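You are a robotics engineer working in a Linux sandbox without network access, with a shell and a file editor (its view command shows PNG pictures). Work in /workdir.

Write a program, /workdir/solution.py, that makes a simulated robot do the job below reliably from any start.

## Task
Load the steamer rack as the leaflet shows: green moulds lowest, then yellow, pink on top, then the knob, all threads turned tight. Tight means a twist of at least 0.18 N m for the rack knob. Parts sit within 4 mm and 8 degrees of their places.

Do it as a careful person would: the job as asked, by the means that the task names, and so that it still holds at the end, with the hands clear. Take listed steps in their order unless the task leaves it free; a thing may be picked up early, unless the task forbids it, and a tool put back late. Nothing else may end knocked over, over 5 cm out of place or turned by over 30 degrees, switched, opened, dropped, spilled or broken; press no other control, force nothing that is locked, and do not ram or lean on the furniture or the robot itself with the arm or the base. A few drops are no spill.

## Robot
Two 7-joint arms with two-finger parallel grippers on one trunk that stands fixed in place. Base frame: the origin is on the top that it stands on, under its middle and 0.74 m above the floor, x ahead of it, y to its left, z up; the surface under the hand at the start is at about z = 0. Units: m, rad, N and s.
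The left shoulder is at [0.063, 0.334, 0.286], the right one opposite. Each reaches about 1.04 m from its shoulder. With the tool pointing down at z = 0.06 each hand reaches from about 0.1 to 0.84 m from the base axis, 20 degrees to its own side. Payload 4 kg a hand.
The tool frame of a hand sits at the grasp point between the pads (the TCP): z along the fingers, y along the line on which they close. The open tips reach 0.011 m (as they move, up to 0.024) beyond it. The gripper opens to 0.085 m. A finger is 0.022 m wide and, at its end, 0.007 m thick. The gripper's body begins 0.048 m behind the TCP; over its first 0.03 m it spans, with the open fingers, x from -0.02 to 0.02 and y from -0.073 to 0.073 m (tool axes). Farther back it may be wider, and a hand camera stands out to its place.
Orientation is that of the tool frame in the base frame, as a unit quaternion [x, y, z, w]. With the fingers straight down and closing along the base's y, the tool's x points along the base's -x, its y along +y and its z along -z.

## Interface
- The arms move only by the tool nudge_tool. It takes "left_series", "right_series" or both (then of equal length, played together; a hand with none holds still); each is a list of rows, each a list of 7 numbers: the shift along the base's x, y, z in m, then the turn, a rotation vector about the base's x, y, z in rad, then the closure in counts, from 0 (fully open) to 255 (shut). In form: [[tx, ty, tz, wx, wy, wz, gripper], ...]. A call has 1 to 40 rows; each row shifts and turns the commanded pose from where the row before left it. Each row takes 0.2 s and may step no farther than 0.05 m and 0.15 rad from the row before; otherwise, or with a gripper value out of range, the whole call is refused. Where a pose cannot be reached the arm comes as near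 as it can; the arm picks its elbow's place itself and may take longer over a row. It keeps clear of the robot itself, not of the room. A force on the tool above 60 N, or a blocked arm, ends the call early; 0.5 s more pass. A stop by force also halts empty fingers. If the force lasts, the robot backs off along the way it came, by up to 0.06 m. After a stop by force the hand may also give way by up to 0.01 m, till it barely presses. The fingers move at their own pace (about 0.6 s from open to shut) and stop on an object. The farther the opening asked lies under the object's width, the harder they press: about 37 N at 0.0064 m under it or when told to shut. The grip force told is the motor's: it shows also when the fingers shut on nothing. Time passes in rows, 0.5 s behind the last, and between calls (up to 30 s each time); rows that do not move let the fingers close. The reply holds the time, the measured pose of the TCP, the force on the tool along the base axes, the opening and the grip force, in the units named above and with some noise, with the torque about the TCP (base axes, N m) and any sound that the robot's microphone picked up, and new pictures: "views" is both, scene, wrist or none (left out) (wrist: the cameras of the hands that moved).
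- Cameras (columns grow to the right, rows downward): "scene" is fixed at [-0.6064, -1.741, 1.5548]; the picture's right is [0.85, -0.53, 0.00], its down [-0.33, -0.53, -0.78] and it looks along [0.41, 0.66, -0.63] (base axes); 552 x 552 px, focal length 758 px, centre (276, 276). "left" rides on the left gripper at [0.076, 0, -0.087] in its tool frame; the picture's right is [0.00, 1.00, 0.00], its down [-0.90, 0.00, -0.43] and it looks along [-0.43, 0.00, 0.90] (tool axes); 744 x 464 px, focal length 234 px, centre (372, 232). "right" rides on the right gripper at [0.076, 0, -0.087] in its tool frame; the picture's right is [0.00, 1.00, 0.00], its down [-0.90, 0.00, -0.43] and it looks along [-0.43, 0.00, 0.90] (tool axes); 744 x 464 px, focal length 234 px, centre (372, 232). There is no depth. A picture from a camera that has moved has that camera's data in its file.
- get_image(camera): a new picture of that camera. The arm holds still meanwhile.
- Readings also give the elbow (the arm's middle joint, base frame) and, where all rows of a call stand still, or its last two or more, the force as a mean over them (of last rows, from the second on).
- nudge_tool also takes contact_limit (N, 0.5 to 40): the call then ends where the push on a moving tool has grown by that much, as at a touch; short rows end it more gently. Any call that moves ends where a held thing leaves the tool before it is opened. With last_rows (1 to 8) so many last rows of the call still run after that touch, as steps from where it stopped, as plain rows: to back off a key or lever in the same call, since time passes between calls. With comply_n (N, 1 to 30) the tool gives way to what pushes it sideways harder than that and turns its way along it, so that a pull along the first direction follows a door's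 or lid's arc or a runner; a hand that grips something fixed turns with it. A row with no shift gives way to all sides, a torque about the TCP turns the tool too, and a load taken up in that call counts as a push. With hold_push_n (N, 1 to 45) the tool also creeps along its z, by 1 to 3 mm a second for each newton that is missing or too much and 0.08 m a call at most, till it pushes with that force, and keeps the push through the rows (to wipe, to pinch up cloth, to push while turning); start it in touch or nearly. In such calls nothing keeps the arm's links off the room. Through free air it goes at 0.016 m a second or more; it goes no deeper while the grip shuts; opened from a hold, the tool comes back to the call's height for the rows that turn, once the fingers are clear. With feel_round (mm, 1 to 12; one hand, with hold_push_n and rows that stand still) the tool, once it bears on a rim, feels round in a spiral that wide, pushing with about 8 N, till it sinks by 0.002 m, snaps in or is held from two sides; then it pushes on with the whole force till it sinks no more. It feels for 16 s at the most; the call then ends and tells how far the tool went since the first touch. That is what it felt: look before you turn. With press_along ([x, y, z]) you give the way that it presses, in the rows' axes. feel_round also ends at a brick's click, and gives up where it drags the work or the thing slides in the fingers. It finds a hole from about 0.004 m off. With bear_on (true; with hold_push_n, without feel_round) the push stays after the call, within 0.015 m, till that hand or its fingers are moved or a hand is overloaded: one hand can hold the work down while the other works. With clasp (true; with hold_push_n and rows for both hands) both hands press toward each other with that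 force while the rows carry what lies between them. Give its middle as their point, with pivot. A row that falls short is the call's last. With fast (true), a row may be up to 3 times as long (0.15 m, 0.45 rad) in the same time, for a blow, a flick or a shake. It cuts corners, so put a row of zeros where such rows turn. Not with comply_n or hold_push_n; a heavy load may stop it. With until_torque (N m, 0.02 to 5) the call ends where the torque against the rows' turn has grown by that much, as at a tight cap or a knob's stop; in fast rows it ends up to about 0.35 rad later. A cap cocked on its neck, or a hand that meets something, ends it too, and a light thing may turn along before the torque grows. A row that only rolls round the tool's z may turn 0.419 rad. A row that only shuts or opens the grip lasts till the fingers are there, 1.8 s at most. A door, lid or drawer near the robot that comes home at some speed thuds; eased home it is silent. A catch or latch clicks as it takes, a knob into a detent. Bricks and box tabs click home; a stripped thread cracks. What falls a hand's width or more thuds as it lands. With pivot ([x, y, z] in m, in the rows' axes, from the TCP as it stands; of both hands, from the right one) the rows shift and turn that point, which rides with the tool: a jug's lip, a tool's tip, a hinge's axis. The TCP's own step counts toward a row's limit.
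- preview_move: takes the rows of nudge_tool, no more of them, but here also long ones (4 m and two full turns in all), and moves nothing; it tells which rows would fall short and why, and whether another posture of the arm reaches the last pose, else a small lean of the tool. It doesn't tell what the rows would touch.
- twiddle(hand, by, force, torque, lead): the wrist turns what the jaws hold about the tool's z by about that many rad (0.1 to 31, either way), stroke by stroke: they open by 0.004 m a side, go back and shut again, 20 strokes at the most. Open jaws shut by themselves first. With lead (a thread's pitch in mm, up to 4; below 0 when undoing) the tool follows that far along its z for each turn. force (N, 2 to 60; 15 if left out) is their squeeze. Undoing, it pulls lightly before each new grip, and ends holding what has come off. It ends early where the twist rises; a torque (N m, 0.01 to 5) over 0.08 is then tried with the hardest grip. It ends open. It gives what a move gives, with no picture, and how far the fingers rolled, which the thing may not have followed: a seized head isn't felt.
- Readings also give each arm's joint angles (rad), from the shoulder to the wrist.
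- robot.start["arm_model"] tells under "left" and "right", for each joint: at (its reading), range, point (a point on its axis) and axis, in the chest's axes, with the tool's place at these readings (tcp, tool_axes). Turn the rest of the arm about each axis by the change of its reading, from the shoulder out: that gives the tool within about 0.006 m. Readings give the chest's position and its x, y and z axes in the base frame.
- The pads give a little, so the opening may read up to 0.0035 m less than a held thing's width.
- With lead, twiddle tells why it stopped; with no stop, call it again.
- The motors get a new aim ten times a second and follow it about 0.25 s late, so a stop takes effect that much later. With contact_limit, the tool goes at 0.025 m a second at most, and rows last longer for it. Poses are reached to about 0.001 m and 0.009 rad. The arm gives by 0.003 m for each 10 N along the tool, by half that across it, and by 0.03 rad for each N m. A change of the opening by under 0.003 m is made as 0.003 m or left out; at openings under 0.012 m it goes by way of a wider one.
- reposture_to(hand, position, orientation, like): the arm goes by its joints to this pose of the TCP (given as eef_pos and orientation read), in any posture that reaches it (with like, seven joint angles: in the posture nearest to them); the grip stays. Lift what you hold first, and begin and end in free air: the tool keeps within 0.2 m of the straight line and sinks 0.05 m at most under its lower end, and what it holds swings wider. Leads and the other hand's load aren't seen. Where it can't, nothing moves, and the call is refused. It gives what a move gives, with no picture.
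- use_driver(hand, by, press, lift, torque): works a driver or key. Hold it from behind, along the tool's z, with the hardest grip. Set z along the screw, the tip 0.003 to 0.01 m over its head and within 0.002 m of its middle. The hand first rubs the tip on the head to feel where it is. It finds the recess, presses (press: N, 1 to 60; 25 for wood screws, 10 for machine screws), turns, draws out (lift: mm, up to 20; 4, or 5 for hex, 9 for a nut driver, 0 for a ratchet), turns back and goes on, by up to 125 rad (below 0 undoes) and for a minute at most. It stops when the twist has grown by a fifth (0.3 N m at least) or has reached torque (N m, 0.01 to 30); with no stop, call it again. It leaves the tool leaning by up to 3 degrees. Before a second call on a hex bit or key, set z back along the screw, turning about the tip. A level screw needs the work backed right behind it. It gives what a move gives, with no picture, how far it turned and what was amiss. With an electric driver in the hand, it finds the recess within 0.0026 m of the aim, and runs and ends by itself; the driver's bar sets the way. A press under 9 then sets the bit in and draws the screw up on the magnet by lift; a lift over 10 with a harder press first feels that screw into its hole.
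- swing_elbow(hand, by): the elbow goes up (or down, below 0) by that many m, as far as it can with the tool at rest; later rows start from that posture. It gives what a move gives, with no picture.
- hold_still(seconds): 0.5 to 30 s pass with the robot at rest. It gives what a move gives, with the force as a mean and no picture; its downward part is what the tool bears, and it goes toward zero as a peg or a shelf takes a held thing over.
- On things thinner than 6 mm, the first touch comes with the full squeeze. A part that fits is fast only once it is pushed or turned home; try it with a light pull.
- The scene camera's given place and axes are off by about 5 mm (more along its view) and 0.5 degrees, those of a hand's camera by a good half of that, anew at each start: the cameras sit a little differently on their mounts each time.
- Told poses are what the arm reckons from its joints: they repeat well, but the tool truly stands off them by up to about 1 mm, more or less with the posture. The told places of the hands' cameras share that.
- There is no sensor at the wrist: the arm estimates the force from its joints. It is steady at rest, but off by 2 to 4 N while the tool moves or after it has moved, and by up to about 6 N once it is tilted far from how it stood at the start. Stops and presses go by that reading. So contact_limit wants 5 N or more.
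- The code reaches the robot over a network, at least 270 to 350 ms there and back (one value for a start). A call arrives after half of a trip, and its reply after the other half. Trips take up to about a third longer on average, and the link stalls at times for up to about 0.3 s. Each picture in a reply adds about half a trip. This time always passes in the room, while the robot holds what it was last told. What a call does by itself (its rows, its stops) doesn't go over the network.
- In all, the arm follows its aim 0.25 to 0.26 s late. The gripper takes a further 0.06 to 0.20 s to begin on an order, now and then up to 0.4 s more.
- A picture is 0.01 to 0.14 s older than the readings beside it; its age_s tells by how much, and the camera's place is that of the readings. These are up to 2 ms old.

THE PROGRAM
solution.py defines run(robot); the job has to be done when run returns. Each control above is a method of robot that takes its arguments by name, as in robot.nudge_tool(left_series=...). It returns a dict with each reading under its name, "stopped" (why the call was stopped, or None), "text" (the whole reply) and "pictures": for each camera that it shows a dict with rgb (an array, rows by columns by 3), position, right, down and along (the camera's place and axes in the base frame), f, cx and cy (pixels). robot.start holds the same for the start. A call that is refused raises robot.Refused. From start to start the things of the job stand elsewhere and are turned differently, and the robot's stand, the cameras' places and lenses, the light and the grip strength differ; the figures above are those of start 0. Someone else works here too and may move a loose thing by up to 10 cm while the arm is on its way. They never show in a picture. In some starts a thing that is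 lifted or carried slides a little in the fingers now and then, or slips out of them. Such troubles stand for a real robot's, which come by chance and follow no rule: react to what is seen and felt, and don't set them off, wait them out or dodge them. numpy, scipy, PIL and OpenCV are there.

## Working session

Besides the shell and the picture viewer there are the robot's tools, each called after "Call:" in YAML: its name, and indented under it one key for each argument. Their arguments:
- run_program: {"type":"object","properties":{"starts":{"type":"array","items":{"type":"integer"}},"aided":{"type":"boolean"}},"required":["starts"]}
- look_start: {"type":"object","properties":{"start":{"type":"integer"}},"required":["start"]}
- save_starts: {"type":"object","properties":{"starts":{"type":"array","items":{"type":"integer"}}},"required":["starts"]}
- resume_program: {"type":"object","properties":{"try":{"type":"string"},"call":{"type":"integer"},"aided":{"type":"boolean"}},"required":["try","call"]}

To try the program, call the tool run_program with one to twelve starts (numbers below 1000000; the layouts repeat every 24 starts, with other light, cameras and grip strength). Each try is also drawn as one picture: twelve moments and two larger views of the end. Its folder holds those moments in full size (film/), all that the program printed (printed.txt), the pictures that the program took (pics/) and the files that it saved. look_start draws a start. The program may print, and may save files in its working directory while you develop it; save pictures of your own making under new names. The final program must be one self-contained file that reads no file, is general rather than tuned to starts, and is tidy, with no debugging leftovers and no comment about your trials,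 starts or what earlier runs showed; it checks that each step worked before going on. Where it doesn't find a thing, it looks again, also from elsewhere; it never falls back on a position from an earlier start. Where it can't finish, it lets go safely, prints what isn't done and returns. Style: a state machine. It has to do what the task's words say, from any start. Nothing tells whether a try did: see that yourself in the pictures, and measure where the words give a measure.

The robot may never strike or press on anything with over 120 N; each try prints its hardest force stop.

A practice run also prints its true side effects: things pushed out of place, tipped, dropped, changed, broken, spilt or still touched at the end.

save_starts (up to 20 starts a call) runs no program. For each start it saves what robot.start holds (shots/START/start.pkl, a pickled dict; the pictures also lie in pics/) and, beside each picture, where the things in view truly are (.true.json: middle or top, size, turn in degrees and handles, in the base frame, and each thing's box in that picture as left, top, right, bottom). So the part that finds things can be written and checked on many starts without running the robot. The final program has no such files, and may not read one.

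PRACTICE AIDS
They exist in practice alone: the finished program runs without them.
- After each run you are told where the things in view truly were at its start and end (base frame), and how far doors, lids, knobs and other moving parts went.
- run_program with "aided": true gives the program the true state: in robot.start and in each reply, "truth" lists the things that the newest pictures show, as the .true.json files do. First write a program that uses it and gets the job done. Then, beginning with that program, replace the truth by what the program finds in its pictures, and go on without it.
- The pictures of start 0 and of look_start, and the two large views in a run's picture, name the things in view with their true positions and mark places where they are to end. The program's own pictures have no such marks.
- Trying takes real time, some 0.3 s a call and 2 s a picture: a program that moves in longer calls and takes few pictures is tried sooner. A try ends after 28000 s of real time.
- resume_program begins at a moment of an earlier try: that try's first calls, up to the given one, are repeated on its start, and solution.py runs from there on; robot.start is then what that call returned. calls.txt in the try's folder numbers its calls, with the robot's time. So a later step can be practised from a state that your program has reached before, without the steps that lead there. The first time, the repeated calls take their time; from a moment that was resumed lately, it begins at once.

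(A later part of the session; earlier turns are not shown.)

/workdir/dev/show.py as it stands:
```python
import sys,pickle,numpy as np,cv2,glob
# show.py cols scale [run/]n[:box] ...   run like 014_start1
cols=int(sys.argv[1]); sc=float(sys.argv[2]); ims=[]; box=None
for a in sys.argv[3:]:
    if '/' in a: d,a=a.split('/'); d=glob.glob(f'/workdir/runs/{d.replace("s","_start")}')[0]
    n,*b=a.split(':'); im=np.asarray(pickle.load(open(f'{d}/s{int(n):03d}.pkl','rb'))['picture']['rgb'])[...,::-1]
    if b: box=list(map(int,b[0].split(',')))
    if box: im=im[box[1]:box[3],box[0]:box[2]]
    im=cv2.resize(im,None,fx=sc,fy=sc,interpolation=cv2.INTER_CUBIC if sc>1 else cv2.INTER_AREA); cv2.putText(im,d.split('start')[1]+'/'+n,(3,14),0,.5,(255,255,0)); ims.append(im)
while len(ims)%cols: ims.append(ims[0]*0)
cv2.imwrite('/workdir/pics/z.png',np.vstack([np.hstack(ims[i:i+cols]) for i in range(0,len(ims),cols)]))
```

Call:
run_program:
  starts: [25,26,28,30,41,44,34,29,45,38,42,47]
  aided: true

```text
start 25: the program ran to its end; ended at 1089 s after 422 calls; force stops 0; side effects: none; picture: runs/024_start25/film.png
truly, at the start (base frame, m): steamer rack foot middle [0.193, -0.212, 0.081], turned 100.0 degrees; steamer plate middle [0.196, 0.164, 0.014], turned -90.0 degrees; green cake mould middle [0.258, -0.44, 0.021], turned -90.0 degrees; green cake mould middle [0.186, -0.341, 0.021], turned -92.0 degrees; green cake mould middle [0.336, -0.518, 0.021], turned -90.0 degrees; rack spacer middle [0.409, 0.287, 0.013], turned -148.0 degrees; steamer plate middle [0.196, 0.0, 0.014], turned -90.0 degrees; yellow cake mould middle [0.18, -0.518, 0.021], turned -90.0 degrees; yellow cake mould middle [0.258, -0.362, 0.021], turned -90.0 degrees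; yellow cake mould middle [0.336, -0.44, 0.021], turned -90.0 degrees; rack spacer middle [0.32, 0.287, 0.013], turned -126.0 degrees; steamer plate middle [0.337, 0.082, 0.014], turned -90.0 degrees; pink cake mould middle [-0.012, -0.425, 0.017], turned 56.0 degrees; pink cake mould middle [0.258, -0.518, 0.021], turned -90.0 degrees; pink cake mould middle [0.336, -0.362, 0.021], turned -90.0 degrees; rack knob middle [0.372, -0.223, 0.02], turned 148.0 degrees
truly, at the end (base frame, m): steamer rack foot middle [0.194, -0.212, 0.081], turned 99.0 degrees; steamer plate middle [0.193, -0.212, 0.136], turned 50.0 degrees; green cake mould middle [0.158, -0.185, 0.036], turned -31.0 degrees; green cake mould middle [0.186, -0.258, 0.036], turned -15.0 degrees; steamer plate middle [0.193, -0.213, 0.044], turned -69.0 degrees; yellow cake mould middle [0.186, -0.257, 0.082], turned 0.0 degrees; steamer plate middle [0.193, -0.212, 0.09], turned 170.0 degrees; pink cake mould middle [0.235, -0.197, 0.128], turned -141.0 degrees; pink cake mould middle [0.184, -0.258, 0.128], turned -8.0 degrees; pink cake mould middle [0.158, -0.184, 0.128], turned -32.0 degrees; rack knob middle [0.194, -0.212, 0.166], turned 162.0 degrees; red tea towel middle [0.247, -0.675, 0.018], its own corners [[0.303, -0.617, 0.001], [0.34, -0.661, 0.001], [0.15, -0.761, 0.001], [0.179, -0.559, 0.01]], 24% lying open; mould tray middle [0.258, -0.44, 0.007], turned -90.0 degrees; rack tray middle [0.266, 0.082, 0.007], turned -90.0 degrees; steamer leaflet middle [0.516, -0.561, 0.133], turned -87.0 degrees
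The rack is loaded and its knob is tight.

start 26: the program ran to its end; ended at 1146 s after 481 calls; force stops 0; side effects: none; picture: runs/024_start26/film.png
truly, at the start (base frame, m): steamer rack foot middle [0.239, -0.014, 0.081], turned 89.0 degrees; steamer plate middle [0.208, 0.367, 0.014], turned -90.0 degrees; green cake mould middle [0.241, -0.235, 0.021], turned 6.0 degrees; green cake mould middle [0.18, -0.162, 0.021], turned -90.0 degrees; green cake mould middle [0.336, -0.318, 0.021], turned -90.0 degrees; steamer plate middle [0.208, 0.203, 0.014], turned -90.0 degrees; yellow cake mould middle [0.18, -0.318, 0.021], turned -90.0 degrees; yellow cake mould middle [0.258, -0.162, 0.021], turned -90.0 degrees; yellow cake mould middle [0.336, -0.24, 0.021], turned -90.0 degrees; rack spacer middle [0.354, 0.506, 0.013], turned 25.0 degrees; steamer plate middle [0.349, 0.285, 0.014], turned -90.0 degrees; pink cake mould middle [-0.003, -0.23, 0.017], turned -125.0 degrees; pink cake mould middle [0.258, -0.318, 0.021], turned -90.0 degrees; pink cake mould middle [0.336, -0.162, 0.021], turned -90.0 degrees; rack knob middle [0.373, 0.134, 0.024], turned 131.0 degrees; steamer leaflet middle [0.497, -0.348, 0.133], turned -89.0 degrees
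truly, at the end (base frame, m): steamer rack foot middle [0.239, -0.015, 0.081], turned 89.0 degrees; steamer plate middle [0.239, -0.015, 0.136], turned -128.0 degrees; yellow cake mould middle [0.273, -0.047, 0.082], turned -91.0 degrees; yellow cake mould middle [0.194, -0.027, 0.082], turned -66.0 degrees; steamer plate middle [0.239, -0.014, 0.09], turned -134.0 degrees; pink cake mould middle [0.195, -0.032, 0.128], turned -172.0 degrees; pink cake mould middle [0.274, -0.042, 0.128], turned -48.0 degrees; pink cake mould middle [0.244, 0.031, 0.128], turned -93.0 degrees; rack knob middle [0.239, -0.015, 0.166], turned 60.0 degrees; red tea towel middle [0.247, -0.475, 0.018], its own corners [[0.303, -0.417, 0.001], [0.341, -0.461, 0.001], [0.15, -0.561, 0.001], [0.179, -0.359, 0.01]], 24% lying open; rack tray middle [0.278, 0.285, 0.007], turned -90.0 degrees; mould tray middle [0.258, -0.24, 0.007], turned -90.0 degrees
carry: the left hand did not arrive: stopped in row 3 (left hand): the held thing left the tool; the commanded pose is now the measured one
seat: the plate is not in the fingers
carry: the right hand did not arrive: stopped in row 3 (right hand): the held thing left the tool; the commanded pose is now the measured one
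approach: the spacer is not where it was
grasp: the knob is not in the fingers
The rack is loaded and its knob is tight.

start 28: the program ran to its end; ended at 1079 s after 436 calls; force stops 0; side effects: none; picture: runs/024_start28/film.png
truly, at the start (base frame, m): steamer rack foot middle [0.3, -0.139, 0.081], turned -94.0 degrees; steamer plate middle [0.251, 0.221, 0.014], turned -89.0 degrees; green cake mould middle [0.308, -0.39, 0.021], turned -90.0 degrees; green cake mould middle [0.216, -0.288, 0.021], turned 11.0 degrees; green cake mould middle [0.386, -0.468, 0.021], turned -90.0 degrees; rack spacer middle [0.406, 0.29, 0.017], turned 124.0 degrees; steamer plate middle [0.253, 0.057, 0.014], turned -89.0 degrees; yellow cake mould middle [0.063, -0.492, 0.017], turned -8.0 degrees; yellow cake mould middle [0.308, -0.312, 0.021], turned -90.0 degrees; yellow cake mould middle [0.386, -0.39, 0.021], turned -90.0 degrees; rack spacer middle [0.346, 0.354, 0.013], turned 1.0 degrees; steamer plate middle [0.393, 0.14, 0.014], turned -89.0 degrees; pink cake mould middle [0.23, -0.39, 0.021], turned -90.0 degrees; pink cake mould middle [0.308, -0.468, 0.021], turned -90.0 degrees; pink cake mould middle [0.386, -0.312, 0.021], turned -90.0 degrees; rack knob middle [0.425, -0.129, 0.02], turned 108.0 degrees
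truly, at the end (base frame, m): steamer rack foot middle [0.301, -0.14, 0.081], turned -94.0 degrees; steamer plate middle [0.301, -0.141, 0.136], turned 21.0 degrees; green cake mould middle [0.348, -0.14, 0.036], turned 23.0 degrees; green cake mould middle [0.279, -0.18, 0.036], turned -28.0 degrees; steamer plate middle [0.301, -0.14, 0.044], turned 150.0 degrees; yellow cake mould middle [0.346, -0.145, 0.082], turned 111.0 degrees; yellow cake mould middle [0.274, -0.177, 0.082], turned -62.0 degrees; steamer plate middle [0.301, -0.14, 0.09], turned 143.0 degrees; pink cake mould middle [0.346, -0.148, 0.128], turned -48.0 degrees; pink cake mould middle [0.284, -0.099, 0.128], turned -49.0 degrees; pink cake mould middle [0.271, -0.177, 0.128], turned -64.0 degrees; rack knob middle [0.301, -0.14, 0.166], turned -145.0 degrees; red tea towel middle [0.297, -0.625, 0.018], its own corners [[0.353, -0.567, 0.001], [0.391, -0.611, 0.001], [0.2, -0.711, 0.001], [0.229, -0.509, 0.01]], 24% lying open; rack tray middle [0.322, 0.139, 0.007], turned -89.0 degrees; mould tray middle [0.308, -0.39, 0.007], turned -90.0 degrees
grasp: the yellow mould is not in the fingers
The rack is loaded and its knob is tight.

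start 30: the program ran to its end; ended at 529 s after 45 calls; force stops 0; side effects: none; picture: runs/024_start30/film.png
truly, at the start (base frame, m): steamer rack foot middle [0.19, 0.004, 0.081], turned 113.0 degrees; steamer plate middle [0.208, 0.367, 0.014], turned -90.0 degrees; green cake mould middle [0.258, -0.24, 0.021], turned -90.0 degrees; green cake mould middle [0.181, -0.185, 0.021], turned 99.0 degrees; green cake mould middle [0.336, -0.318, 0.021], turned -90.0 degrees; rack spacer middle [0.37, 0.534, 0.013], turned 178.0 degrees; steamer plate middle [0.208, 0.203, 0.014], turned -90.0 degrees; yellow cake mould middle [-0.019, -0.25, 0.017], turned -4.0 degrees; yellow cake mould middle [0.258, -0.162, 0.021], turned -90.0 degrees; yellow cake mould middle [0.336, -0.24, 0.021], turned -90.0 degrees; rack spacer middle [0.353, 0.48, 0.013], turned -75.0 degrees; steamer plate middle [0.349, 0.285, 0.014], turned -90.0 degrees; pink cake mould middle [0.059, -0.204, 0.017], turned -2.0 degrees; pink cake mould middle [0.258, -0.318, 0.021], turned -90.0 degrees; pink cake mould middle [0.336, -0.162, 0.021], turned -90.0 degrees; rack knob middle [0.352, 0.138, 0.024], turned -125.0 degrees
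truly, at the end (base frame, m): steamer rack foot middle [0.19, 0.004, 0.081], turned 113.0 degrees; steamer plate middle [0.208, 0.367, 0.014], turned -90.0 degrees; green cake mould middle [0.258, -0.24, 0.021], turned -90.0 degrees; green cake mould middle [0.181, -0.185, 0.021], turned 99.0 degrees; green cake mould middle [0.336, -0.318, 0.021], turned -90.0 degrees; rack spacer middle [0.37, 0.534, 0.013], turned 178.0 degrees; steamer plate middle [0.208, 0.203, 0.014], turned -90.0 degrees; yellow cake mould middle [-0.019, -0.25, 0.017], turned -4.0 degrees; yellow cake mould middle [0.258, -0.162, 0.021], turned -90.0 degrees; yellow cake mould middle [0.336, -0.24, 0.021], turned -90.0 degrees; steamer plate middle [0.349, 0.285, 0.014], turned -90.0 degrees; pink cake mould middle [0.059, -0.204, 0.017], turned -2.0 degrees; pink cake mould middle [0.258, -0.318, 0.021], turned -90.0 degrees; pink cake mould middle [0.336, -0.162, 0.021], turned -90.0 degrees; rack knob middle [0.352, 0.138, 0.024], turned -125.0 degrees; red tea towel middle [0.247, -0.475, 0.018], its own corners [[0.303, -0.417, 0.001], [0.341, -0.461, 0.001], [0.15, -0.561, 0.001], [0.179, -0.359, 0.01]], 24% lying open
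looking round: the left arm finds no way to where it should stand
looking round: the left arm finds no way to where it should stand
looking round: the left arm finds no way to where it should stand
looking round: the left arm finds no way to where it should stand
looking round: the left arm finds no way to where it should stand
looking round: the left arm finds no way to where it should stand
looking round: the left arm finds no way to where it should stand
looking round: the left arm finds no way to where it should stand
looking round: the left arm finds no way to where it should stand
looking round: the left arm finds no way to where it should stand
looking round: the left arm finds no way to where it should stand
looking round: the left arm finds no way to where it should stand
looking round: the left arm finds no way to where it should stand
looking round: the left arm finds no way to where it should stand
looking round: the left arm finds no way to where it should stand
looking round: the left arm finds no way to where it should stand
looking round: the left arm finds no way to where it should stand
looking round: the left arm finds no way to where it should stand
looking round: the left arm finds no way to where it should stand
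not found: green mould, yellow mould, pink mould
Not done: plate, green mould, green mould, green mould, spacer, plate, yellow mould, yellow mould, yellow mould, spacer, plate, pink mould, pink mould, pink mould, knob
parking: the left arm finds no way to where it should stand

start 41: the program ran to its end; ended at 1044 s after 421 calls; force stops 0; side effects: none; picture: runs/024_start41/film.png
truly, at the start (base frame, m): steamer rack foot middle [0.256, 0.0, 0.081], turned -93.0 degrees; steamer plate middle [0.208, 0.367, 0.014], turned -90.0 degrees; green cake mould middle [0.268, -0.237, 0.021], turned -92.0 degrees; green cake mould middle [0.19, -0.137, 0.021], turned 51.0 degrees; green cake mould middle [0.343, -0.318, 0.021], turned -92.0 degrees; rack spacer middle [0.377, 0.531, 0.013], turned -67.0 degrees; steamer plate middle [0.208, 0.203, 0.014], turned -90.0 degrees; yellow cake mould middle [0.186, -0.239, 0.021], turned -55.0 degrees; yellow cake mould middle [0.271, -0.159, 0.021], turned -92.0 degrees; yellow cake mould middle [0.346, -0.24, 0.021], turned -92.0 degrees; rack spacer middle [0.385, 0.44, 0.017], turned 137.0 degrees; steamer plate middle [0.349, 0.285, 0.014], turned -90.0 degrees; pink cake mould middle [0.265, -0.315, 0.021], turned -92.0 degrees; pink cake mould middle [0.371, -0.153, 0.021], turned -67.0 degrees; rack knob middle [0.365, 0.137, 0.024], turned 18.0 degrees; steamer leaflet middle [0.521, -0.38, 0.133], turned -89.0 degrees
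truly, at the end (base frame, m): steamer rack foot middle [0.256, -0.001, 0.081], turned -94.0 degrees; steamer plate middle [0.256, -0.001, 0.136], turned 168.0 degrees; green cake mould middle [0.218, 0.026, 0.036], turned 147.0 degrees; steamer plate middle [0.256, -0.001, 0.044], turned -66.0 degrees; yellow cake mould middle [0.222, 0.029, 0.082], turned -94.0 degrees; steamer plate middle [0.256, 0.0, 0.09], turned 168.0 degrees; pink cake mould middle [0.299, 0.012, 0.128], turned -68.0 degrees; pink cake mould middle [0.221, 0.029, 0.128], turned -65.0 degrees; pink cake mould middle [0.246, -0.046, 0.128], turned 6.0 degrees; rack knob middle [0.256, -0.001, 0.166], turned -39.0 degrees; red tea towel middle [0.247, -0.475, 0.018], its own corners [[0.303, -0.417, 0.001], [0.341, -0.461, 0.001], [0.15, -0.561, 0.001], [0.18, -0.36, 0.01]], 24% lying open; rack tray middle [0.278, 0.285, 0.007], turned -90.0 degrees
The rack is loaded and its knob is tight.

start 44: the program ran to its end; ended at 1000 s after 418 calls; force stops 0; side effects: none; picture: runs/024_start44/film.png
truly, at the start (base frame, m): steamer rack foot middle [0.261, 0.006, 0.081], turned 17.0 degrees; steamer plate middle [0.258, 0.367, 0.014], turned -90.0 degrees; green cake mould middle [0.308, -0.24, 0.021], turned -90.0 degrees; green cake mould middle [0.211, -0.154, 0.021], turned 153.0 degrees; green cake mould middle [0.386, -0.318, 0.021], turned -90.0 degrees; rack spacer middle [0.279, 0.511, 0.013], turned 95.0 degrees; steamer plate middle [0.258, 0.203, 0.014], turned -90.0 degrees; yellow cake mould middle [0.093, -0.225, 0.017], turned -176.0 degrees; yellow cake mould middle [0.308, -0.162, 0.021], turned -90.0 degrees; yellow cake mould middle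 [0.407, -0.241, 0.021], turned -129.0 degrees; rack spacer middle [0.394, 0.384, 0.017], turned 87.0 degrees; steamer plate middle [0.399, 0.285, 0.014], turned -90.0 degrees; pink cake mould middle [0.23, -0.24, 0.021], turned -90.0 degrees; pink cake mould middle [0.308, -0.318, 0.021], turned -90.0 degrees; pink cake mould middle [0.386, -0.162, 0.021], turned -90.0 degrees; rack knob middle [0.384, 0.162, 0.024], turned -9.0 degrees
truly, at the end (base frame, m): steamer rack foot middle [0.261, 0.007, 0.081], turned 16.0 degrees; steamer plate middle [0.26, 0.007, 0.136], turned 146.0 degrees; green cake mould middle [0.236, -0.032, 0.036], turned -108.0 degrees; steamer plate middle [0.261, 0.007, 0.044], turned -93.0 degrees; yellow cake mould middle [0.234, -0.032, 0.082], turned -88.0 degrees; steamer plate middle [0.26, 0.007, 0.09], turned -93.0 degrees; pink cake mould middle [0.305, 0.004, 0.128], turned -65.0 degrees; pink cake mould middle [0.234, -0.03, 0.128], turned -35.0 degrees; pink cake mould middle [0.24, 0.048, 0.128], turned -65.0 degrees; rack knob middle [0.261, 0.007, 0.166], turned -68.0 degrees; red tea towel middle [0.297, -0.475, 0.018], its own corners [[0.353, -0.417, 0.001], [0.391, -0.461, 0.001], [0.2, -0.561, 0.001], [0.229, -0.359, 0.01]], 24% lying open; rack tray middle [0.328, 0.285, 0.007], turned -90.0 degrees
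grasp: the fingers met something on their way down to the green mould
approach: the right elbow did not swing: it fell short
The rack is loaded and its knob is tight.

start 34: the program ran to its end; ended at 771 s after 320 calls; force stops 0; side effects: none; picture: runs/024_start34/film.png
truly, at the start (base frame, m): steamer rack foot middle [0.296, -0.196, 0.081], turned -54.0 degrees; steamer plate middle [0.29, 0.168, 0.014], turned -89.0 degrees; green cake mould middle [0.358, -0.44, 0.021], turned -90.0 degrees; green cake mould middle [0.285, -0.349, 0.021], turned -156.0 degrees; green cake mould middle [0.436, -0.518, 0.021], turned -90.0 degrees; rack spacer middle [0.418, 0.233, 0.017], turned 101.0 degrees; steamer plate middle [0.292, 0.004, 0.014], turned -89.0 degrees; yellow cake mould middle [0.175, -0.413, 0.017], turned -45.0 degrees; yellow cake mould middle [0.358, -0.362, 0.021], turned -90.0 degrees; yellow cake mould middle [0.436, -0.44, 0.021], turned -90.0 degrees; rack spacer middle [0.474, 0.209, 0.017], turned -89.0 degrees; steamer plate middle [0.432, 0.087, 0.014], turned -89.0 degrees; pink cake mould middle [0.259, -0.462, 0.021], turned -3.0 degrees; pink cake mould middle [0.358, -0.518, 0.021], turned -90.0 degrees; pink cake mould middle [0.461, -0.368, 0.021], turned 8.0 degrees; rack knob middle [0.447, -0.057, 0.024], turned -139.0 degrees
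truly, at the end (base frame, m): steamer rack foot middle [0.296, -0.196, 0.081], turned -54.0 degrees; steamer plate middle [0.295, -0.196, 0.136], turned 156.0 degrees; green cake mould middle [0.273, -0.156, 0.036], turned -46.0 degrees; green cake mould middle [0.342, -0.197, 0.036], turned -127.0 degrees; green cake mould middle [0.272, -0.235, 0.036], turned -15.0 degrees; steamer plate middle [0.296, -0.196, 0.044], turned -91.0 degrees; yellow cake mould middle [0.342, -0.196, 0.082], turned 16.0 degrees; yellow cake mould middle [0.272, -0.157, 0.082], turned -76.0 degrees; yellow cake mould middle [0.273, -0.237, 0.082], turned -43.0 degrees; steamer plate middle [0.296, -0.196, 0.09], turned 150.0 degrees; pink cake mould middle [0.342, -0.191, 0.128], turned 58.0 degrees; rack knob middle [0.447, -0.057, 0.024], turned -139.0 degrees; rack tray middle [0.361, 0.086, 0.007], turned -89.0 degrees; red tea towel middle [0.347, -0.675, 0.018], its own corners [[0.403, -0.617, 0.001], [0.44, -0.661, 0.001], [0.25, -0.761, 0.001], [0.279, -0.559, 0.01]], 24% lying open; mould tray middle [0.358, -0.44, 0.007], turned -90.0 degrees
approach: the spacer is not where it was
check: the pink mould is not seen in its place
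not found: pink mould
Not done: pink mould, knob

start 29: the program ran to its end; ended at 923 s after 374 calls; force stops 0; side effects: none; picture: runs/024_start29/film.png
truly, at the start (base frame, m): steamer rack foot middle [0.401, 0.001, 0.081], turned -87.0 degrees; steamer plate middle [0.308, 0.367, 0.014], turned -90.0 degrees; green cake mould middle [0.358, -0.24, 0.021], turned -90.0 degrees; green cake mould middle [0.28, -0.162, 0.021], turned -90.0 degrees; green cake mould middle [0.436, -0.318, 0.021], turned -90.0 degrees; rack spacer middle [0.408, 0.516, 0.013], turned 163.0 degrees; steamer plate middle [0.308, 0.203, 0.014], turned -90.0 degrees; yellow cake mould middle [0.358, -0.162, 0.021], turned -90.0 degrees; yellow cake mould middle [0.451, -0.236, 0.021], turned -30.0 degrees; rack spacer middle [0.438, 0.402, 0.017], turned -1.0 degrees; steamer plate middle [0.449, 0.285, 0.014], turned -90.0 degrees; pink cake mould middle [0.162, -0.307, 0.017], turned 119.0 degrees; pink cake mould middle [0.358, -0.318, 0.021], turned -90.0 degrees; pink cake mould middle [0.436, -0.162, 0.021], turned -90.0 degrees; rack knob middle [0.426, 0.158, 0.024], turned 126.0 degrees; steamer leaflet middle [0.617, -0.297, 0.133], turned -87.0 degrees
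truly, at the end (base frame, m): steamer rack foot middle [0.402, 0.001, 0.081], turned -87.0 degrees; steamer plate middle [0.403, 0.001, 0.136], turned 140.0 degrees; steamer plate middle [0.403, 0.001, 0.044], turned -92.0 degrees; yellow cake mould middle [0.374, -0.035, 0.082], turned -76.0 degrees; steamer plate middle [0.403, 0.0, 0.09], turned -100.0 degrees; pink cake mould middle [0.448, -0.007, 0.128], turned 75.0 degrees; pink cake mould middle [0.386, 0.044, 0.128], turned -48.0 degrees; pink cake mould middle [0.373, -0.034, 0.128], turned -63.0 degrees; rack knob middle [0.402, 0.001, 0.166], turned 95.0 degrees; rack tray middle [0.378, 0.285, 0.007], turned -90.0 degrees; red tea towel middle [0.347, -0.475, 0.018], its own corners [[0.403, -0.417, 0.001], [0.441, -0.461, 0.001], [0.25, -0.561, 0.001], [0.279, -0.359, 0.01]], 24% lying open
The rack is loaded and its knob is tight.

start 45: the program ran to its end; ended at 1029 s after 423 calls; force stops 0; side effects: none; picture: runs/024_start45/film.png
truly, at the start (base frame, m): steamer rack foot middle [0.298, -0.156, 0.081], turned -84.0 degrees; steamer plate middle [0.258, 0.217, 0.014], turned -90.0 degrees; green cake mould middle [0.308, -0.39, 0.021], turned -90.0 degrees; green cake mould middle [0.23, -0.312, 0.021], turned -90.0 degrees; green cake mould middle [0.386, -0.468, 0.021], turned -90.0 degrees; rack spacer middle [0.472, 0.372, 0.013], turned -102.0 degrees; steamer plate middle [0.258, 0.053, 0.014], turned -90.0 degrees; yellow cake mould middle [0.107, -0.46, 0.017], turned -149.0 degrees; yellow cake mould middle [0.308, -0.312, 0.021], turned -90.0 degrees; yellow cake mould middle [0.386, -0.39, 0.021], turned -90.0 degrees; steamer plate middle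 [0.399, 0.135, 0.014], turned -90.0 degrees; pink cake mould middle [0.23, -0.39, 0.021], turned -90.0 degrees; pink cake mould middle [0.308, -0.468, 0.021], turned -90.0 degrees; pink cake mould middle [0.402, -0.287, 0.021], turned 20.0 degrees; rack knob middle [0.413, 0.015, 0.024], turned -90.0 degrees; steamer leaflet middle [0.58, -0.517, 0.133], turned -89.0 degrees
truly, at the end (base frame, m): steamer rack foot middle [0.299, -0.158, 0.081], turned -85.0 degrees; steamer plate middle [0.299, -0.158, 0.136], turned 148.0 degrees; green cake mould middle [0.344, -0.157, 0.036], turned -76.0 degrees; steamer plate middle [0.298, -0.157, 0.044], turned 150.0 degrees; yellow cake mould middle [0.344, -0.158, 0.082], turned -62.0 degrees; steamer plate middle [0.298, -0.157, 0.09], turned 149.0 degrees; pink cake mould middle [0.275, -0.198, 0.128], turned -47.0 degrees; pink cake mould middle [0.277, -0.119, 0.128], turned -19.0 degrees; pink cake mould middle [0.345, -0.161, 0.128], turned -14.0 degrees; rack knob middle [0.299, -0.158, 0.166], turned -131.0 degrees; red tea towel middle [0.297, -0.625, 0.018], its own corners [[0.353, -0.567, 0.001], [0.391, -0.611, 0.001], [0.2, -0.711, 0.001], [0.23, -0.509, 0.01]], 24% lying open; rack tray middle [0.328, 0.135, 0.007], turned -90.0 degrees; mould tray middle [0.308, -0.39, 0.007], turned -90.0 degrees
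The rack is loaded and its knob is tight.

start 38: the program ran to its end; ended at 1053 s after 431 calls; force stops 0; side effects: none; picture: runs/024_start38/film.png
truly, at the start (base frame, m): steamer rack foot middle [0.402, -0.004, 0.081], turned 121.0 degrees; steamer plate middle [0.308, 0.367, 0.014], turned -90.0 degrees; green cake mould middle [0.358, -0.24, 0.021], turned -90.0 degrees; green cake mould middle [0.286, -0.184, 0.021], turned 101.0 degrees; green cake mould middle [0.436, -0.318, 0.021], turned -90.0 degrees; rack spacer middle [0.476, 0.544, 0.013], turned -162.0 degrees; steamer plate middle [0.308, 0.203, 0.014], turned -90.0 degrees; yellow cake mould middle [0.28, -0.318, 0.021], turned -90.0 degrees; yellow cake mould middle [0.358, -0.162, 0.021], turned -90.0 degrees; yellow cake mould middle [0.436, -0.24, 0.021], turned -90.0 degrees; rack spacer middle [0.474, 0.429, 0.017], turned 174.0 degrees; steamer plate middle [0.449, 0.285, 0.014], turned -90.0 degrees; pink cake mould middle [0.163, -0.303, 0.017], turned 176.0 degrees; pink cake mould middle [0.358, -0.318, 0.021], turned -90.0 degrees; pink cake mould middle [0.436, -0.162, 0.021], turned -90.0 degrees; rack knob middle [0.463, 0.165, 0.024], turned -90.0 degrees
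truly, at the end (base frame, m): steamer rack foot middle [0.402, -0.004, 0.081], turned 121.0 degrees; steamer plate middle [0.402, -0.005, 0.136], turned 25.0 degrees; green cake mould middle [0.377, -0.042, 0.036], turned -106.0 degrees; steamer plate middle [0.403, -0.004, 0.044], turned -94.0 degrees; yellow cake mould middle [0.377, -0.042, 0.082], turned -76.0 degrees; steamer plate middle [0.402, -0.004, 0.09], turned -95.0 degrees; pink cake mould middle [0.448, -0.008, 0.128], turned 130.0 degrees; pink cake mould middle [0.383, 0.036, 0.128], turned -47.0 degrees; pink cake mould middle [0.376, -0.042, 0.128], turned -33.0 degrees; rack knob middle [0.402, -0.004, 0.166], turned -118.0 degrees; rack tray middle [0.378, 0.285, 0.007], turned -90.0 degrees; red tea towel middle [0.347, -0.475, 0.018], its own corners [[0.403, -0.417, 0.001], [0.441, -0.461, 0.001], [0.25, -0.561, 0.001], [0.28, -0.359, 0.01]], 24% lying open
approach: the left arm has no room to go on
seat: the spacer did not go down to its place: stopped in row 2 (left hand): the force on the tool changed by as much as was asked; the commanded pose now lies on the row's line, as far along as the tool got
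The rack is loaded and its knob is tight.

start 42: the program ran to its end; ended at 965 s after 394 calls; force stops 0; side effects: none; picture: runs/024_start42/film.png
truly, at the start (base frame, m): steamer rack foot middle [0.377, 0.002, 0.081], turned -100.0 degrees; steamer plate middle [0.303, 0.361, 0.014], turned -92.0 degrees; green cake mould middle [0.369, -0.235, 0.021], turned -89.0 degrees; green cake mould middle [0.289, -0.159, 0.021], turned -89.0 degrees; green cake mould middle [0.448, -0.312, 0.021], turned -89.0 degrees; rack spacer middle [0.429, 0.499, 0.013], turned -153.0 degrees; steamer plate middle [0.297, 0.197, 0.014], turned -92.0 degrees; yellow cake mould middle [0.176, -0.251, 0.017], turned 42.0 degrees; yellow cake mould middle [0.367, -0.157, 0.021], turned -89.0 degrees; yellow cake mould middle [0.447, -0.234, 0.021], turned -89.0 degrees; rack spacer middle [0.279, 0.513, 0.013], turned -177.0 degrees; steamer plate middle [0.441, 0.275, 0.014], turned -92.0 degrees; pink cake mould middle [0.291, -0.237, 0.021], turned -89.0 degrees; pink cake mould middle [0.37, -0.313, 0.021], turned -89.0 degrees; pink cake mould middle [0.445, -0.156, 0.021], turned -89.0 degrees; rack knob middle [0.42, 0.164, 0.024], turned -7.0 degrees
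truly, at the end (base frame, m): steamer rack foot middle [0.377, 0.002, 0.081], turned -100.0 degrees; steamer plate middle [0.376, 0.001, 0.136], turned -81.0 degrees; green cake mould middle [0.351, -0.036, 0.036], turned -105.0 degrees; steamer plate middle [0.376, 0.003, 0.044], turned -93.0 degrees; yellow cake mould middle [0.357, -0.039, 0.082], turned -21.0 degrees; steamer plate middle [0.377, 0.002, 0.09], turned -85.0 degrees; pink cake mould middle [0.422, 0.008, 0.128], turned -76.0 degrees; pink cake mould middle [0.348, 0.038, 0.128], turned -51.0 degrees; pink cake mould middle [0.359, -0.042, 0.128], turned -91.0 degrees; rack knob middle [0.377, 0.002, 0.166], turned -2.0 degrees; rack tray middle [0.37, 0.277, 0.007], turned -92.0 degrees; red tea towel middle [0.347, -0.475, 0.018], its own corners [[0.403, -0.417, 0.001], [0.441, -0.461, 0.001], [0.25, -0.561, 0.001], [0.28, -0.358, 0.01]], 24% lying open
The rack is loaded and its knob is tight.

start 47: the program ran to its end; ended at 961 s after 387 calls; force stops 0; side effects: none; picture: runs/024_start47/film.png
truly, at the start (base frame, m): steamer rack foot middle [0.426, -0.026, 0.081], turned -90.0 degrees; steamer plate middle [0.298, 0.361, 0.014], turned -90.0 degrees; green cake mould middle [0.358, -0.24, 0.021], turned -90.0 degrees; green cake mould middle [0.258, -0.18, 0.021], turned 73.0 degrees; green cake mould middle [0.461, -0.312, 0.021], turned -107.0 degrees; rack spacer middle [0.327, 0.498, 0.013], turned -73.0 degrees; steamer plate middle [0.297, 0.197, 0.014], turned -90.0 degrees; yellow cake mould middle [0.289, -0.275, 0.021], turned 85.0 degrees; yellow cake mould middle [0.358, -0.162, 0.021], turned -90.0 degrees; yellow cake mould middle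 [0.436, -0.24, 0.021], turned -90.0 degrees; rack spacer middle [0.497, 0.488, 0.013], turned -137.0 degrees; steamer plate middle [0.439, 0.279, 0.014], turned -90.0 degrees; pink cake mould middle [0.086, -0.218, 0.017], turned 93.0 degrees; pink cake mould middle [0.358, -0.318, 0.021], turned -90.0 degrees; pink cake mould middle [0.436, -0.162, 0.021], turned -90.0 degrees; rack knob middle [0.452, 0.158, 0.024], turned -90.0 degrees
truly, at the end (base frame, m): steamer rack foot middle [0.426, -0.026, 0.081], turned -90.0 degrees; steamer plate middle [0.426, -0.026, 0.136], turned 150.0 degrees; green cake mould middle [0.403, -0.067, 0.036], turned -121.0 degrees; steamer plate middle [0.426, -0.027, 0.044], turned -91.0 degrees; yellow cake mould middle [0.402, 0.012, 0.082], turned -78.0 degrees; yellow cake mould middle [0.405, -0.066, 0.082], turned -77.0 degrees; steamer plate middle [0.426, -0.026, 0.09], turned -88.0 degrees; pink cake mould middle [0.403, 0.014, 0.128], turned -16.0 degrees; pink cake mould middle [0.472, -0.026, 0.128], turned -48.0 degrees; pink cake mould middle [0.403, -0.065, 0.128], turned -93.0 degrees; rack knob middle [0.426, -0.026, 0.166], turned -130.0 degrees; rack tray middle [0.368, 0.279, 0.007], turned -90.0 degrees; red tea towel middle [0.347, -0.475, 0.018], its own corners [[0.403, -0.417, 0.001], [0.441, -0.461, 0.001], [0.25, -0.561, 0.001], [0.279, -0.359, 0.01]], 24% lying open
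The rack is loaded and its knob is tight.
```

```bash
cd /workdir; cut -c1-210 runs/024_start30/log.txt | head -60; grep "FAIL" /tmp/a.txt | cut -c1-220; wc -l /tmp/a.txt
```

```text
== survey (rack 0)
PRINT looking round: the left arm finds no way to where it should stand
  #1 shot s001 right
PRINT looking round: the left arm finds no way to where it should stand
  #2 shot s002 right
PRINT looking round: the left arm finds no way to where it should stand
  #3 shot s003 right
  #4 t74.5 r other {'by': 0.06698539066664588} pos [ 0.4246 -0.3395  0.2614] F [-0.1, -0.6, -1.1] M [-0.05, 0.15, -0.06] open 0.0851 grip 0.1 q [-2.22 -0.57 -1.61  1.78 -0.59  1.37 -2.4 ] stop None 
  #5 t79.8 r 22 {} pos [ 0.13   -0.6099  0.2168] F [0.2, 0.8, -1.0] M [-0.11, 0.14, 0.04] open 0.0851 grip 0.1 q [-1.96  0.11 -0.68  2.09  0.09  0.97 -2.51] stop None 
PRINT looking round: the left arm finds no way to where it should stand
  #6 shot s004 left
PRINT looking round: the left arm finds no way to where it should stand
  #7 shot s005 left
PRINT looking round: the left arm finds no way to where it should stand
  #8 shot s006 left
PRINT looking round: the left arm finds no way to where it should stand
  #9 shot s007 right
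PRINT looking round: the left arm finds no way to where it should stand
  #10 shot s008 right
PRINT looking round: the left arm finds no way to where it should stand
  #11 shot s009 right
  #12 t185.8 l other {'by': 0.045744822123469864} pos [0.4397 0.137  0.3148] F [-0.4, 0.1, -0.7] M [-0.08, -0.19, 0.12] open 0.0851 grip 0.1 q [ 2.74 -0.7   1.58  1.52  0.7   1.6   2.01] stop None 
  #13 t189.3 l 13 {} pos [0.2333 0.1423 0.266 ] F [2.1, 0.1, -0.3] M [0.18, 0.2, 0.43] open 0.0851 grip 0.1 q [ 2.79 -0.76  1.16  2.03  0.62  1.56  2.37] stop None 
  #14 shot s010 left
  #15 t198.5 l 28 {} pos [0.433  0.1612 0.2209] F [0.1, 0.7, 0.1] M [-0.11, 0.03, 0.22] open 0.0851 grip 0.1 q [ 2.68 -0.85  1.59  1.76  0.83  1.44  1.73] stop None 
  #16 t201.2 l 9 {} pos [0.4482 0.1687 0.2189] F [-0.9, 0.2, -1.2] M [-0.09, -0.15, 0.05] open 0.0851 grip 0.1 q [ 2.65 -0.75  1.75  1.73  0.71  1.32  1.16] stop None 
  #17 t203.2 l other {'by': -0.1298667221936481} pos [0.448  0.1686 0.2187] F [-0.7, 1.0, -1.3] M [-0.21, 0.02, 0.31] open 0.0851 grip 0.0 q [ 2.68 -1.11  1.33  1.73  1.03  1.67  0.85] stop None 
  #18 t209.2 l 25 {} pos [0.4914 0.1925 0.2135] F [0.1, 1.8, 0.2] M [-0.25, 0.08, 0.17] open 0.0851 grip 0.2 q [ 2.6  -0.74  1.74  1.78  0.86  1.23 -0.95] stop None 
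  #19 t211.2 l other {'by': -0.13093593145292914} pos [0.4914 0.1926 0.2134] F [1.2, 1.4, -0.7] M [-0.16, 0.28, 0.14] open 0.0851 grip 0.0 q [ 2.63 -1.11  1.33  1.78  1.18  1.64 -1.22] stop None 
  #20 t214.9 l 14 {} pos [0.4261 0.2593 0.2249] F [2.8, -1.1, -1.3] M [0.29, 0.27, 0.28] open 0.0851 grip 0.0 q [ 2.56 -0.79  1.5   1.97  1.02  1.56 -2.4 ] stop None 
  #21 shot s011 left
PRINT looking round: the left arm finds no way to where it should stand
  #22 shot s012 right
  fit 10 parts match [0.86 0.   0.9  0.83 0.76 0.78 0.92 0.   0.   0.94] mount [ 4.1 -3.1  0.7  4.8 -3.7 -0.9]
  fit knob n7 -> [0.3511 0.1351] base 0.0020 yaw 0.0 d [0. 0. 0.] match [0.]
  fit spacer n7 -> [0.3493 0.4797] base 0.0020 yaw 0.0 d [0. 0. 0.] match [0.]
  fit spacer n7 -> [0.3661 0.534 ] base 0.0020 yaw 0.0 d [0. 0. 0.] match [0.]
  fit 4 parts match [0.81 0.74 0.75 0.81] mount [ 3.9  0.4  2.   3.8 -2.7  1. ]
  fit knob n5 -> [0.3516 0.137 ] base 0.0020 yaw 0.0 d [0.5 1.9 0. ] match [0.58]
  fit spacer n5 -> [0.3524 0.4776] base 0.0020 yaw 0.0 d [ 3.1 -2.   0. ] match [0.72]
  fit spacer n5 -> [0.3644 0.5342] base 0.0020 yaw 0.0 d [-1.7  0.2  0. ] match [0.21]
  parts [('foot', [0.1897, 0.0043]), ('green mould', [0.3335, -0.3176]), ('plate', [0.3487, 0.2845]), ('pink mould', [0.2562, -0.3177]), ('yellow mould', [0.2563, -0.1624]), ('green mould', [0.2564, -0.2399]), 
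== search (rack 0)
PRINT looking round: the left arm finds no way to where it should stand
  #23 shot s013 left
    truth near rack: [('stefo', [0.19, 0.004, 0.081], 113.0, 0)]
PRINT looking round: the left arm finds no way to where it should stand
  #24 shot s014 right
    truth near rack: [('stefo', [0.19, 0.004, 0.081], 113.0, 0)]
PRINT looking round: the left arm finds no way to where it should stand
  #25 shot s015 left
    truth near rack: [('stefo', [0.19, 0.004, 0.081], 113.0, 0)]
PRINT looking round: the left arm finds no way to where it should stand
  #26 shot s016 right
    truth near rack: [('stefo', [0.19, 0.004, 0.081], 113.0, 0)]
  #27 t339.7 l 9 {} pos [0.2721 0.2167 0.2665] F [2.0, 1.1, -1.6] M [0.23, 0.26, 0.16] open 0.0851 grip 0.1 q [ 2.45 -0.79  0.95  2.16  0.7   1.58 -2.23] stop None 
  #28 shot s017 left
    truth near rack: [('stefo', [0.19, 0.004, 0.081], 113.0, 0)]
  #29 t343.9 l 9 {} pos [0.3531 0.1888 0.2569] F [-1.1, 0.8, -1.7] M [-0.36, -0.2, 0.29] open 0.0851 grip 0.0 q [ 2.59 -0.98  1.07  2.02  0.92  1.68 -1.45] stop None 
  #30 t345.7 l other {'by': 0.08005501941560011} pos [0.3531 0.1889 0.2571] F [1.1, 1.1, -1.4] M [-0.11, 0.22, 0.51] open 0.0851 grip 0.0 q [ 2.42 -0.72  1.25  2.03  0.78  1.4  -1.2 ] stop None 
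5 cpu43 t350 sw13 [p] [s] [k] survey0s pL0.5 mR2.1 mR1.7 mR1.9 sL1.1 pL0.5 mR0.5 mR0.3 mR0.3 sL1.4 pL2.3 mR0.8 mR0.3 mR0.3 FAIL knob no way l[ 0.7  0.4  1.8  2.2 -0.5  1.1  2.6] r[-2.3  0.9 -1.9  2.1  0.8  1.5  1.2]
18 cpu23 t207 sw4 [m] [p] [f] survey0s pL0.5 mR0.3 mR0.3 mR0.4 sL0.8 pL1.2 mR0.8 mR0.2 mR0.2 FAIL spacer no way was found to bring a spacer to the rack l[-0.9  0.2 -1.2  2.1  0.2  1.   1.6] r[-0.3  0.1  1.1  2.1 -0.1  1.
49 /tmp/a.txt
```

```bash
cd /workdir; grep -n -B14 -A12 "!!  check" runs/024_start34/log.txt | cut -c1-230
```

```text
614-  fit plate n1 -> [ 0.2951 -0.1958] base 0.1260 yaw 5.9 d [0. 0. 0.] match [0.73]
615-  disc plate (array([-0.2, -0. ]), -0.1)
616-  #273 t623.2 r 14 {} pos [ 0.3406 -0.2591  0.256 ] F [0.9, 1.3, 1.1] M [-0.26, 0.33, -0.01] open 0.0684 grip 0.1 q [ 2.32 -0.13  2.08  1.97  0.07  1.2   2.57] stop None 
617-  #274 shot s052 right
618-    truth near rack: [('stepl', [0.296, -0.196, 0.09], 150.0, 0), ('pinmo', [0.342, -0.191, 0.128], 58.0, 0), ('pinmo', [0.268, -0.16, 0.128], -14.0, 0), ('pinmo', [0.276, -0.237, 0.128], 52.0, 0)]
619-  fit plate n1 -> [ 0.2955 -0.1955] base 0.1260 yaw 5.5 d [0.4 0.3 0. ] match [0.86]
620-  fit plate n1 -> [ 0.2954 -0.1955] base 0.1260 yaw 5.8 d [-0.1 -0.   0. ] match [0.78]
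621-  disc plate (array([0.3, 0.3]), -0.0)
622-  #275 t629.4 r 24 {} pos [ 0.2318 -0.2883  0.2566] F [-0.2, 0.9, 0.5] M [-0.11, 0.13, 0.08] open 0.0684 grip 0.0 q [ 1.93  0.61  2.58  2.31 -0.42  1.38  1.66] stop None 
623-  #276 shot s053 right
624-    truth near rack: [('stepl', [0.296, -0.196, 0.09], 150.0, 0), ('pinmo', [0.342, -0.191, 0.128], 58.0, 0), ('pinmo', [0.268, -0.16, 0.128], -14.0, 0), ('pinmo', [0.276, -0.237, 0.128], 52.0, 0)]
625-  fit plate n1 -> [ 0.2953 -0.1958] base 0.1260 yaw -2.2 d [-0.1 -0.3  0. ] match [0.85]
626-  fit plate n1 -> [ 0.2953 -0.1957] base 0.1260 yaw 5.9 d [-0.   0.1  0. ] match [0.72]
627-  disc plate (array([-0.1, -0.1]), 0.1)
628:!!  check Trouble('the pink mould is not seen in its place')
629-PRINT check: the pink mould is not seen in its place
630-== recover (rack 13)
631-  #277 t631.1 r 1 {} pos [ 0.2319 -0.2883  0.2567] F [-0.2, 1.1, 0.6] M [-0.14, 0.14, 0.07] open 0.0684 grip 0.1 q [ 1.93  0.61  2.58  2.31 -0.42  1.38  1.66] stop None 
632-== search (rack 13)
633-  #278 shot s054 right
634-    truth near rack: [('stepl', [0.296, -0.196, 0.09], 150.0, 0), ('pinmo', [0.342, -0.191, 0.128], 58.0, 0), ('pinmo', [0.268, -0.16, 0.128], -14.0, 0), ('pinmo', [0.276, -0.237, 0.128], 52.0, 0)]
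635-  #279 t634.6 r 7 {} pos [ 0.2813 -0.2607  0.2594] F [0.2, 1.6, 2.2] M [-0.26, 0.15, -0.07] open 0.0684 grip 0.1 q [ 1.68  0.77  2.36  2.22 -0.61  1.49  1.15] stop None 
636-  #280 t636.9 r other {'by': 0.09073979283807743} pos [ 0.2813 -0.2611  0.2597] F [-0.3, 0.1, 1.7] M [-0.02, 0.1, -0.03] open 0.0684 grip 0.0 q [ 2.26  0.4   2.42  2.22 -0.34  1.16  0.59] stop None 
637-  #281 t642.2 r 22 {} pos [ 0.4199 -0.1344  0.2661] F [-0.3, 1.5, 0.8] M [-0.22, 0.19, -0.01] open 0.0684 grip 0.1 q [ 1.42  0.92  1.81  1.65 -0.81  1.67 -1.19] stop None 
638-  #282 shot s055 right
639-    truth near rack: [('stepl', [0.296, -0.196, 0.09], 150.0, 0), ('pinmo', [0.342, -0.191, 0.128], 58.0, 0), ('pinmo', [0.268, -0.16, 0.128], -14.0, 0), ('pinmo', [0.276, -0.237, 0.128], 52.0, 0)]
640-  #283 t646.3 r other {'by': 0.13647373826849696} pos [ 0.4203 -0.1345  0.2663] F [0.7, 0.5, 0.9] M [-0.11, 0.36, -0.03] open 0.0684 grip 0.1 q [ 1.24  0.43  1.    1.64 -0.27  1.3  -1.78] stop None 
```

```bash
cd /workdir; rm -f pics/z.png; python3 dev/show.py 2 1 024s34/51 024s34/52 024s34/53 024s34/48
```

```text
(no output)
```

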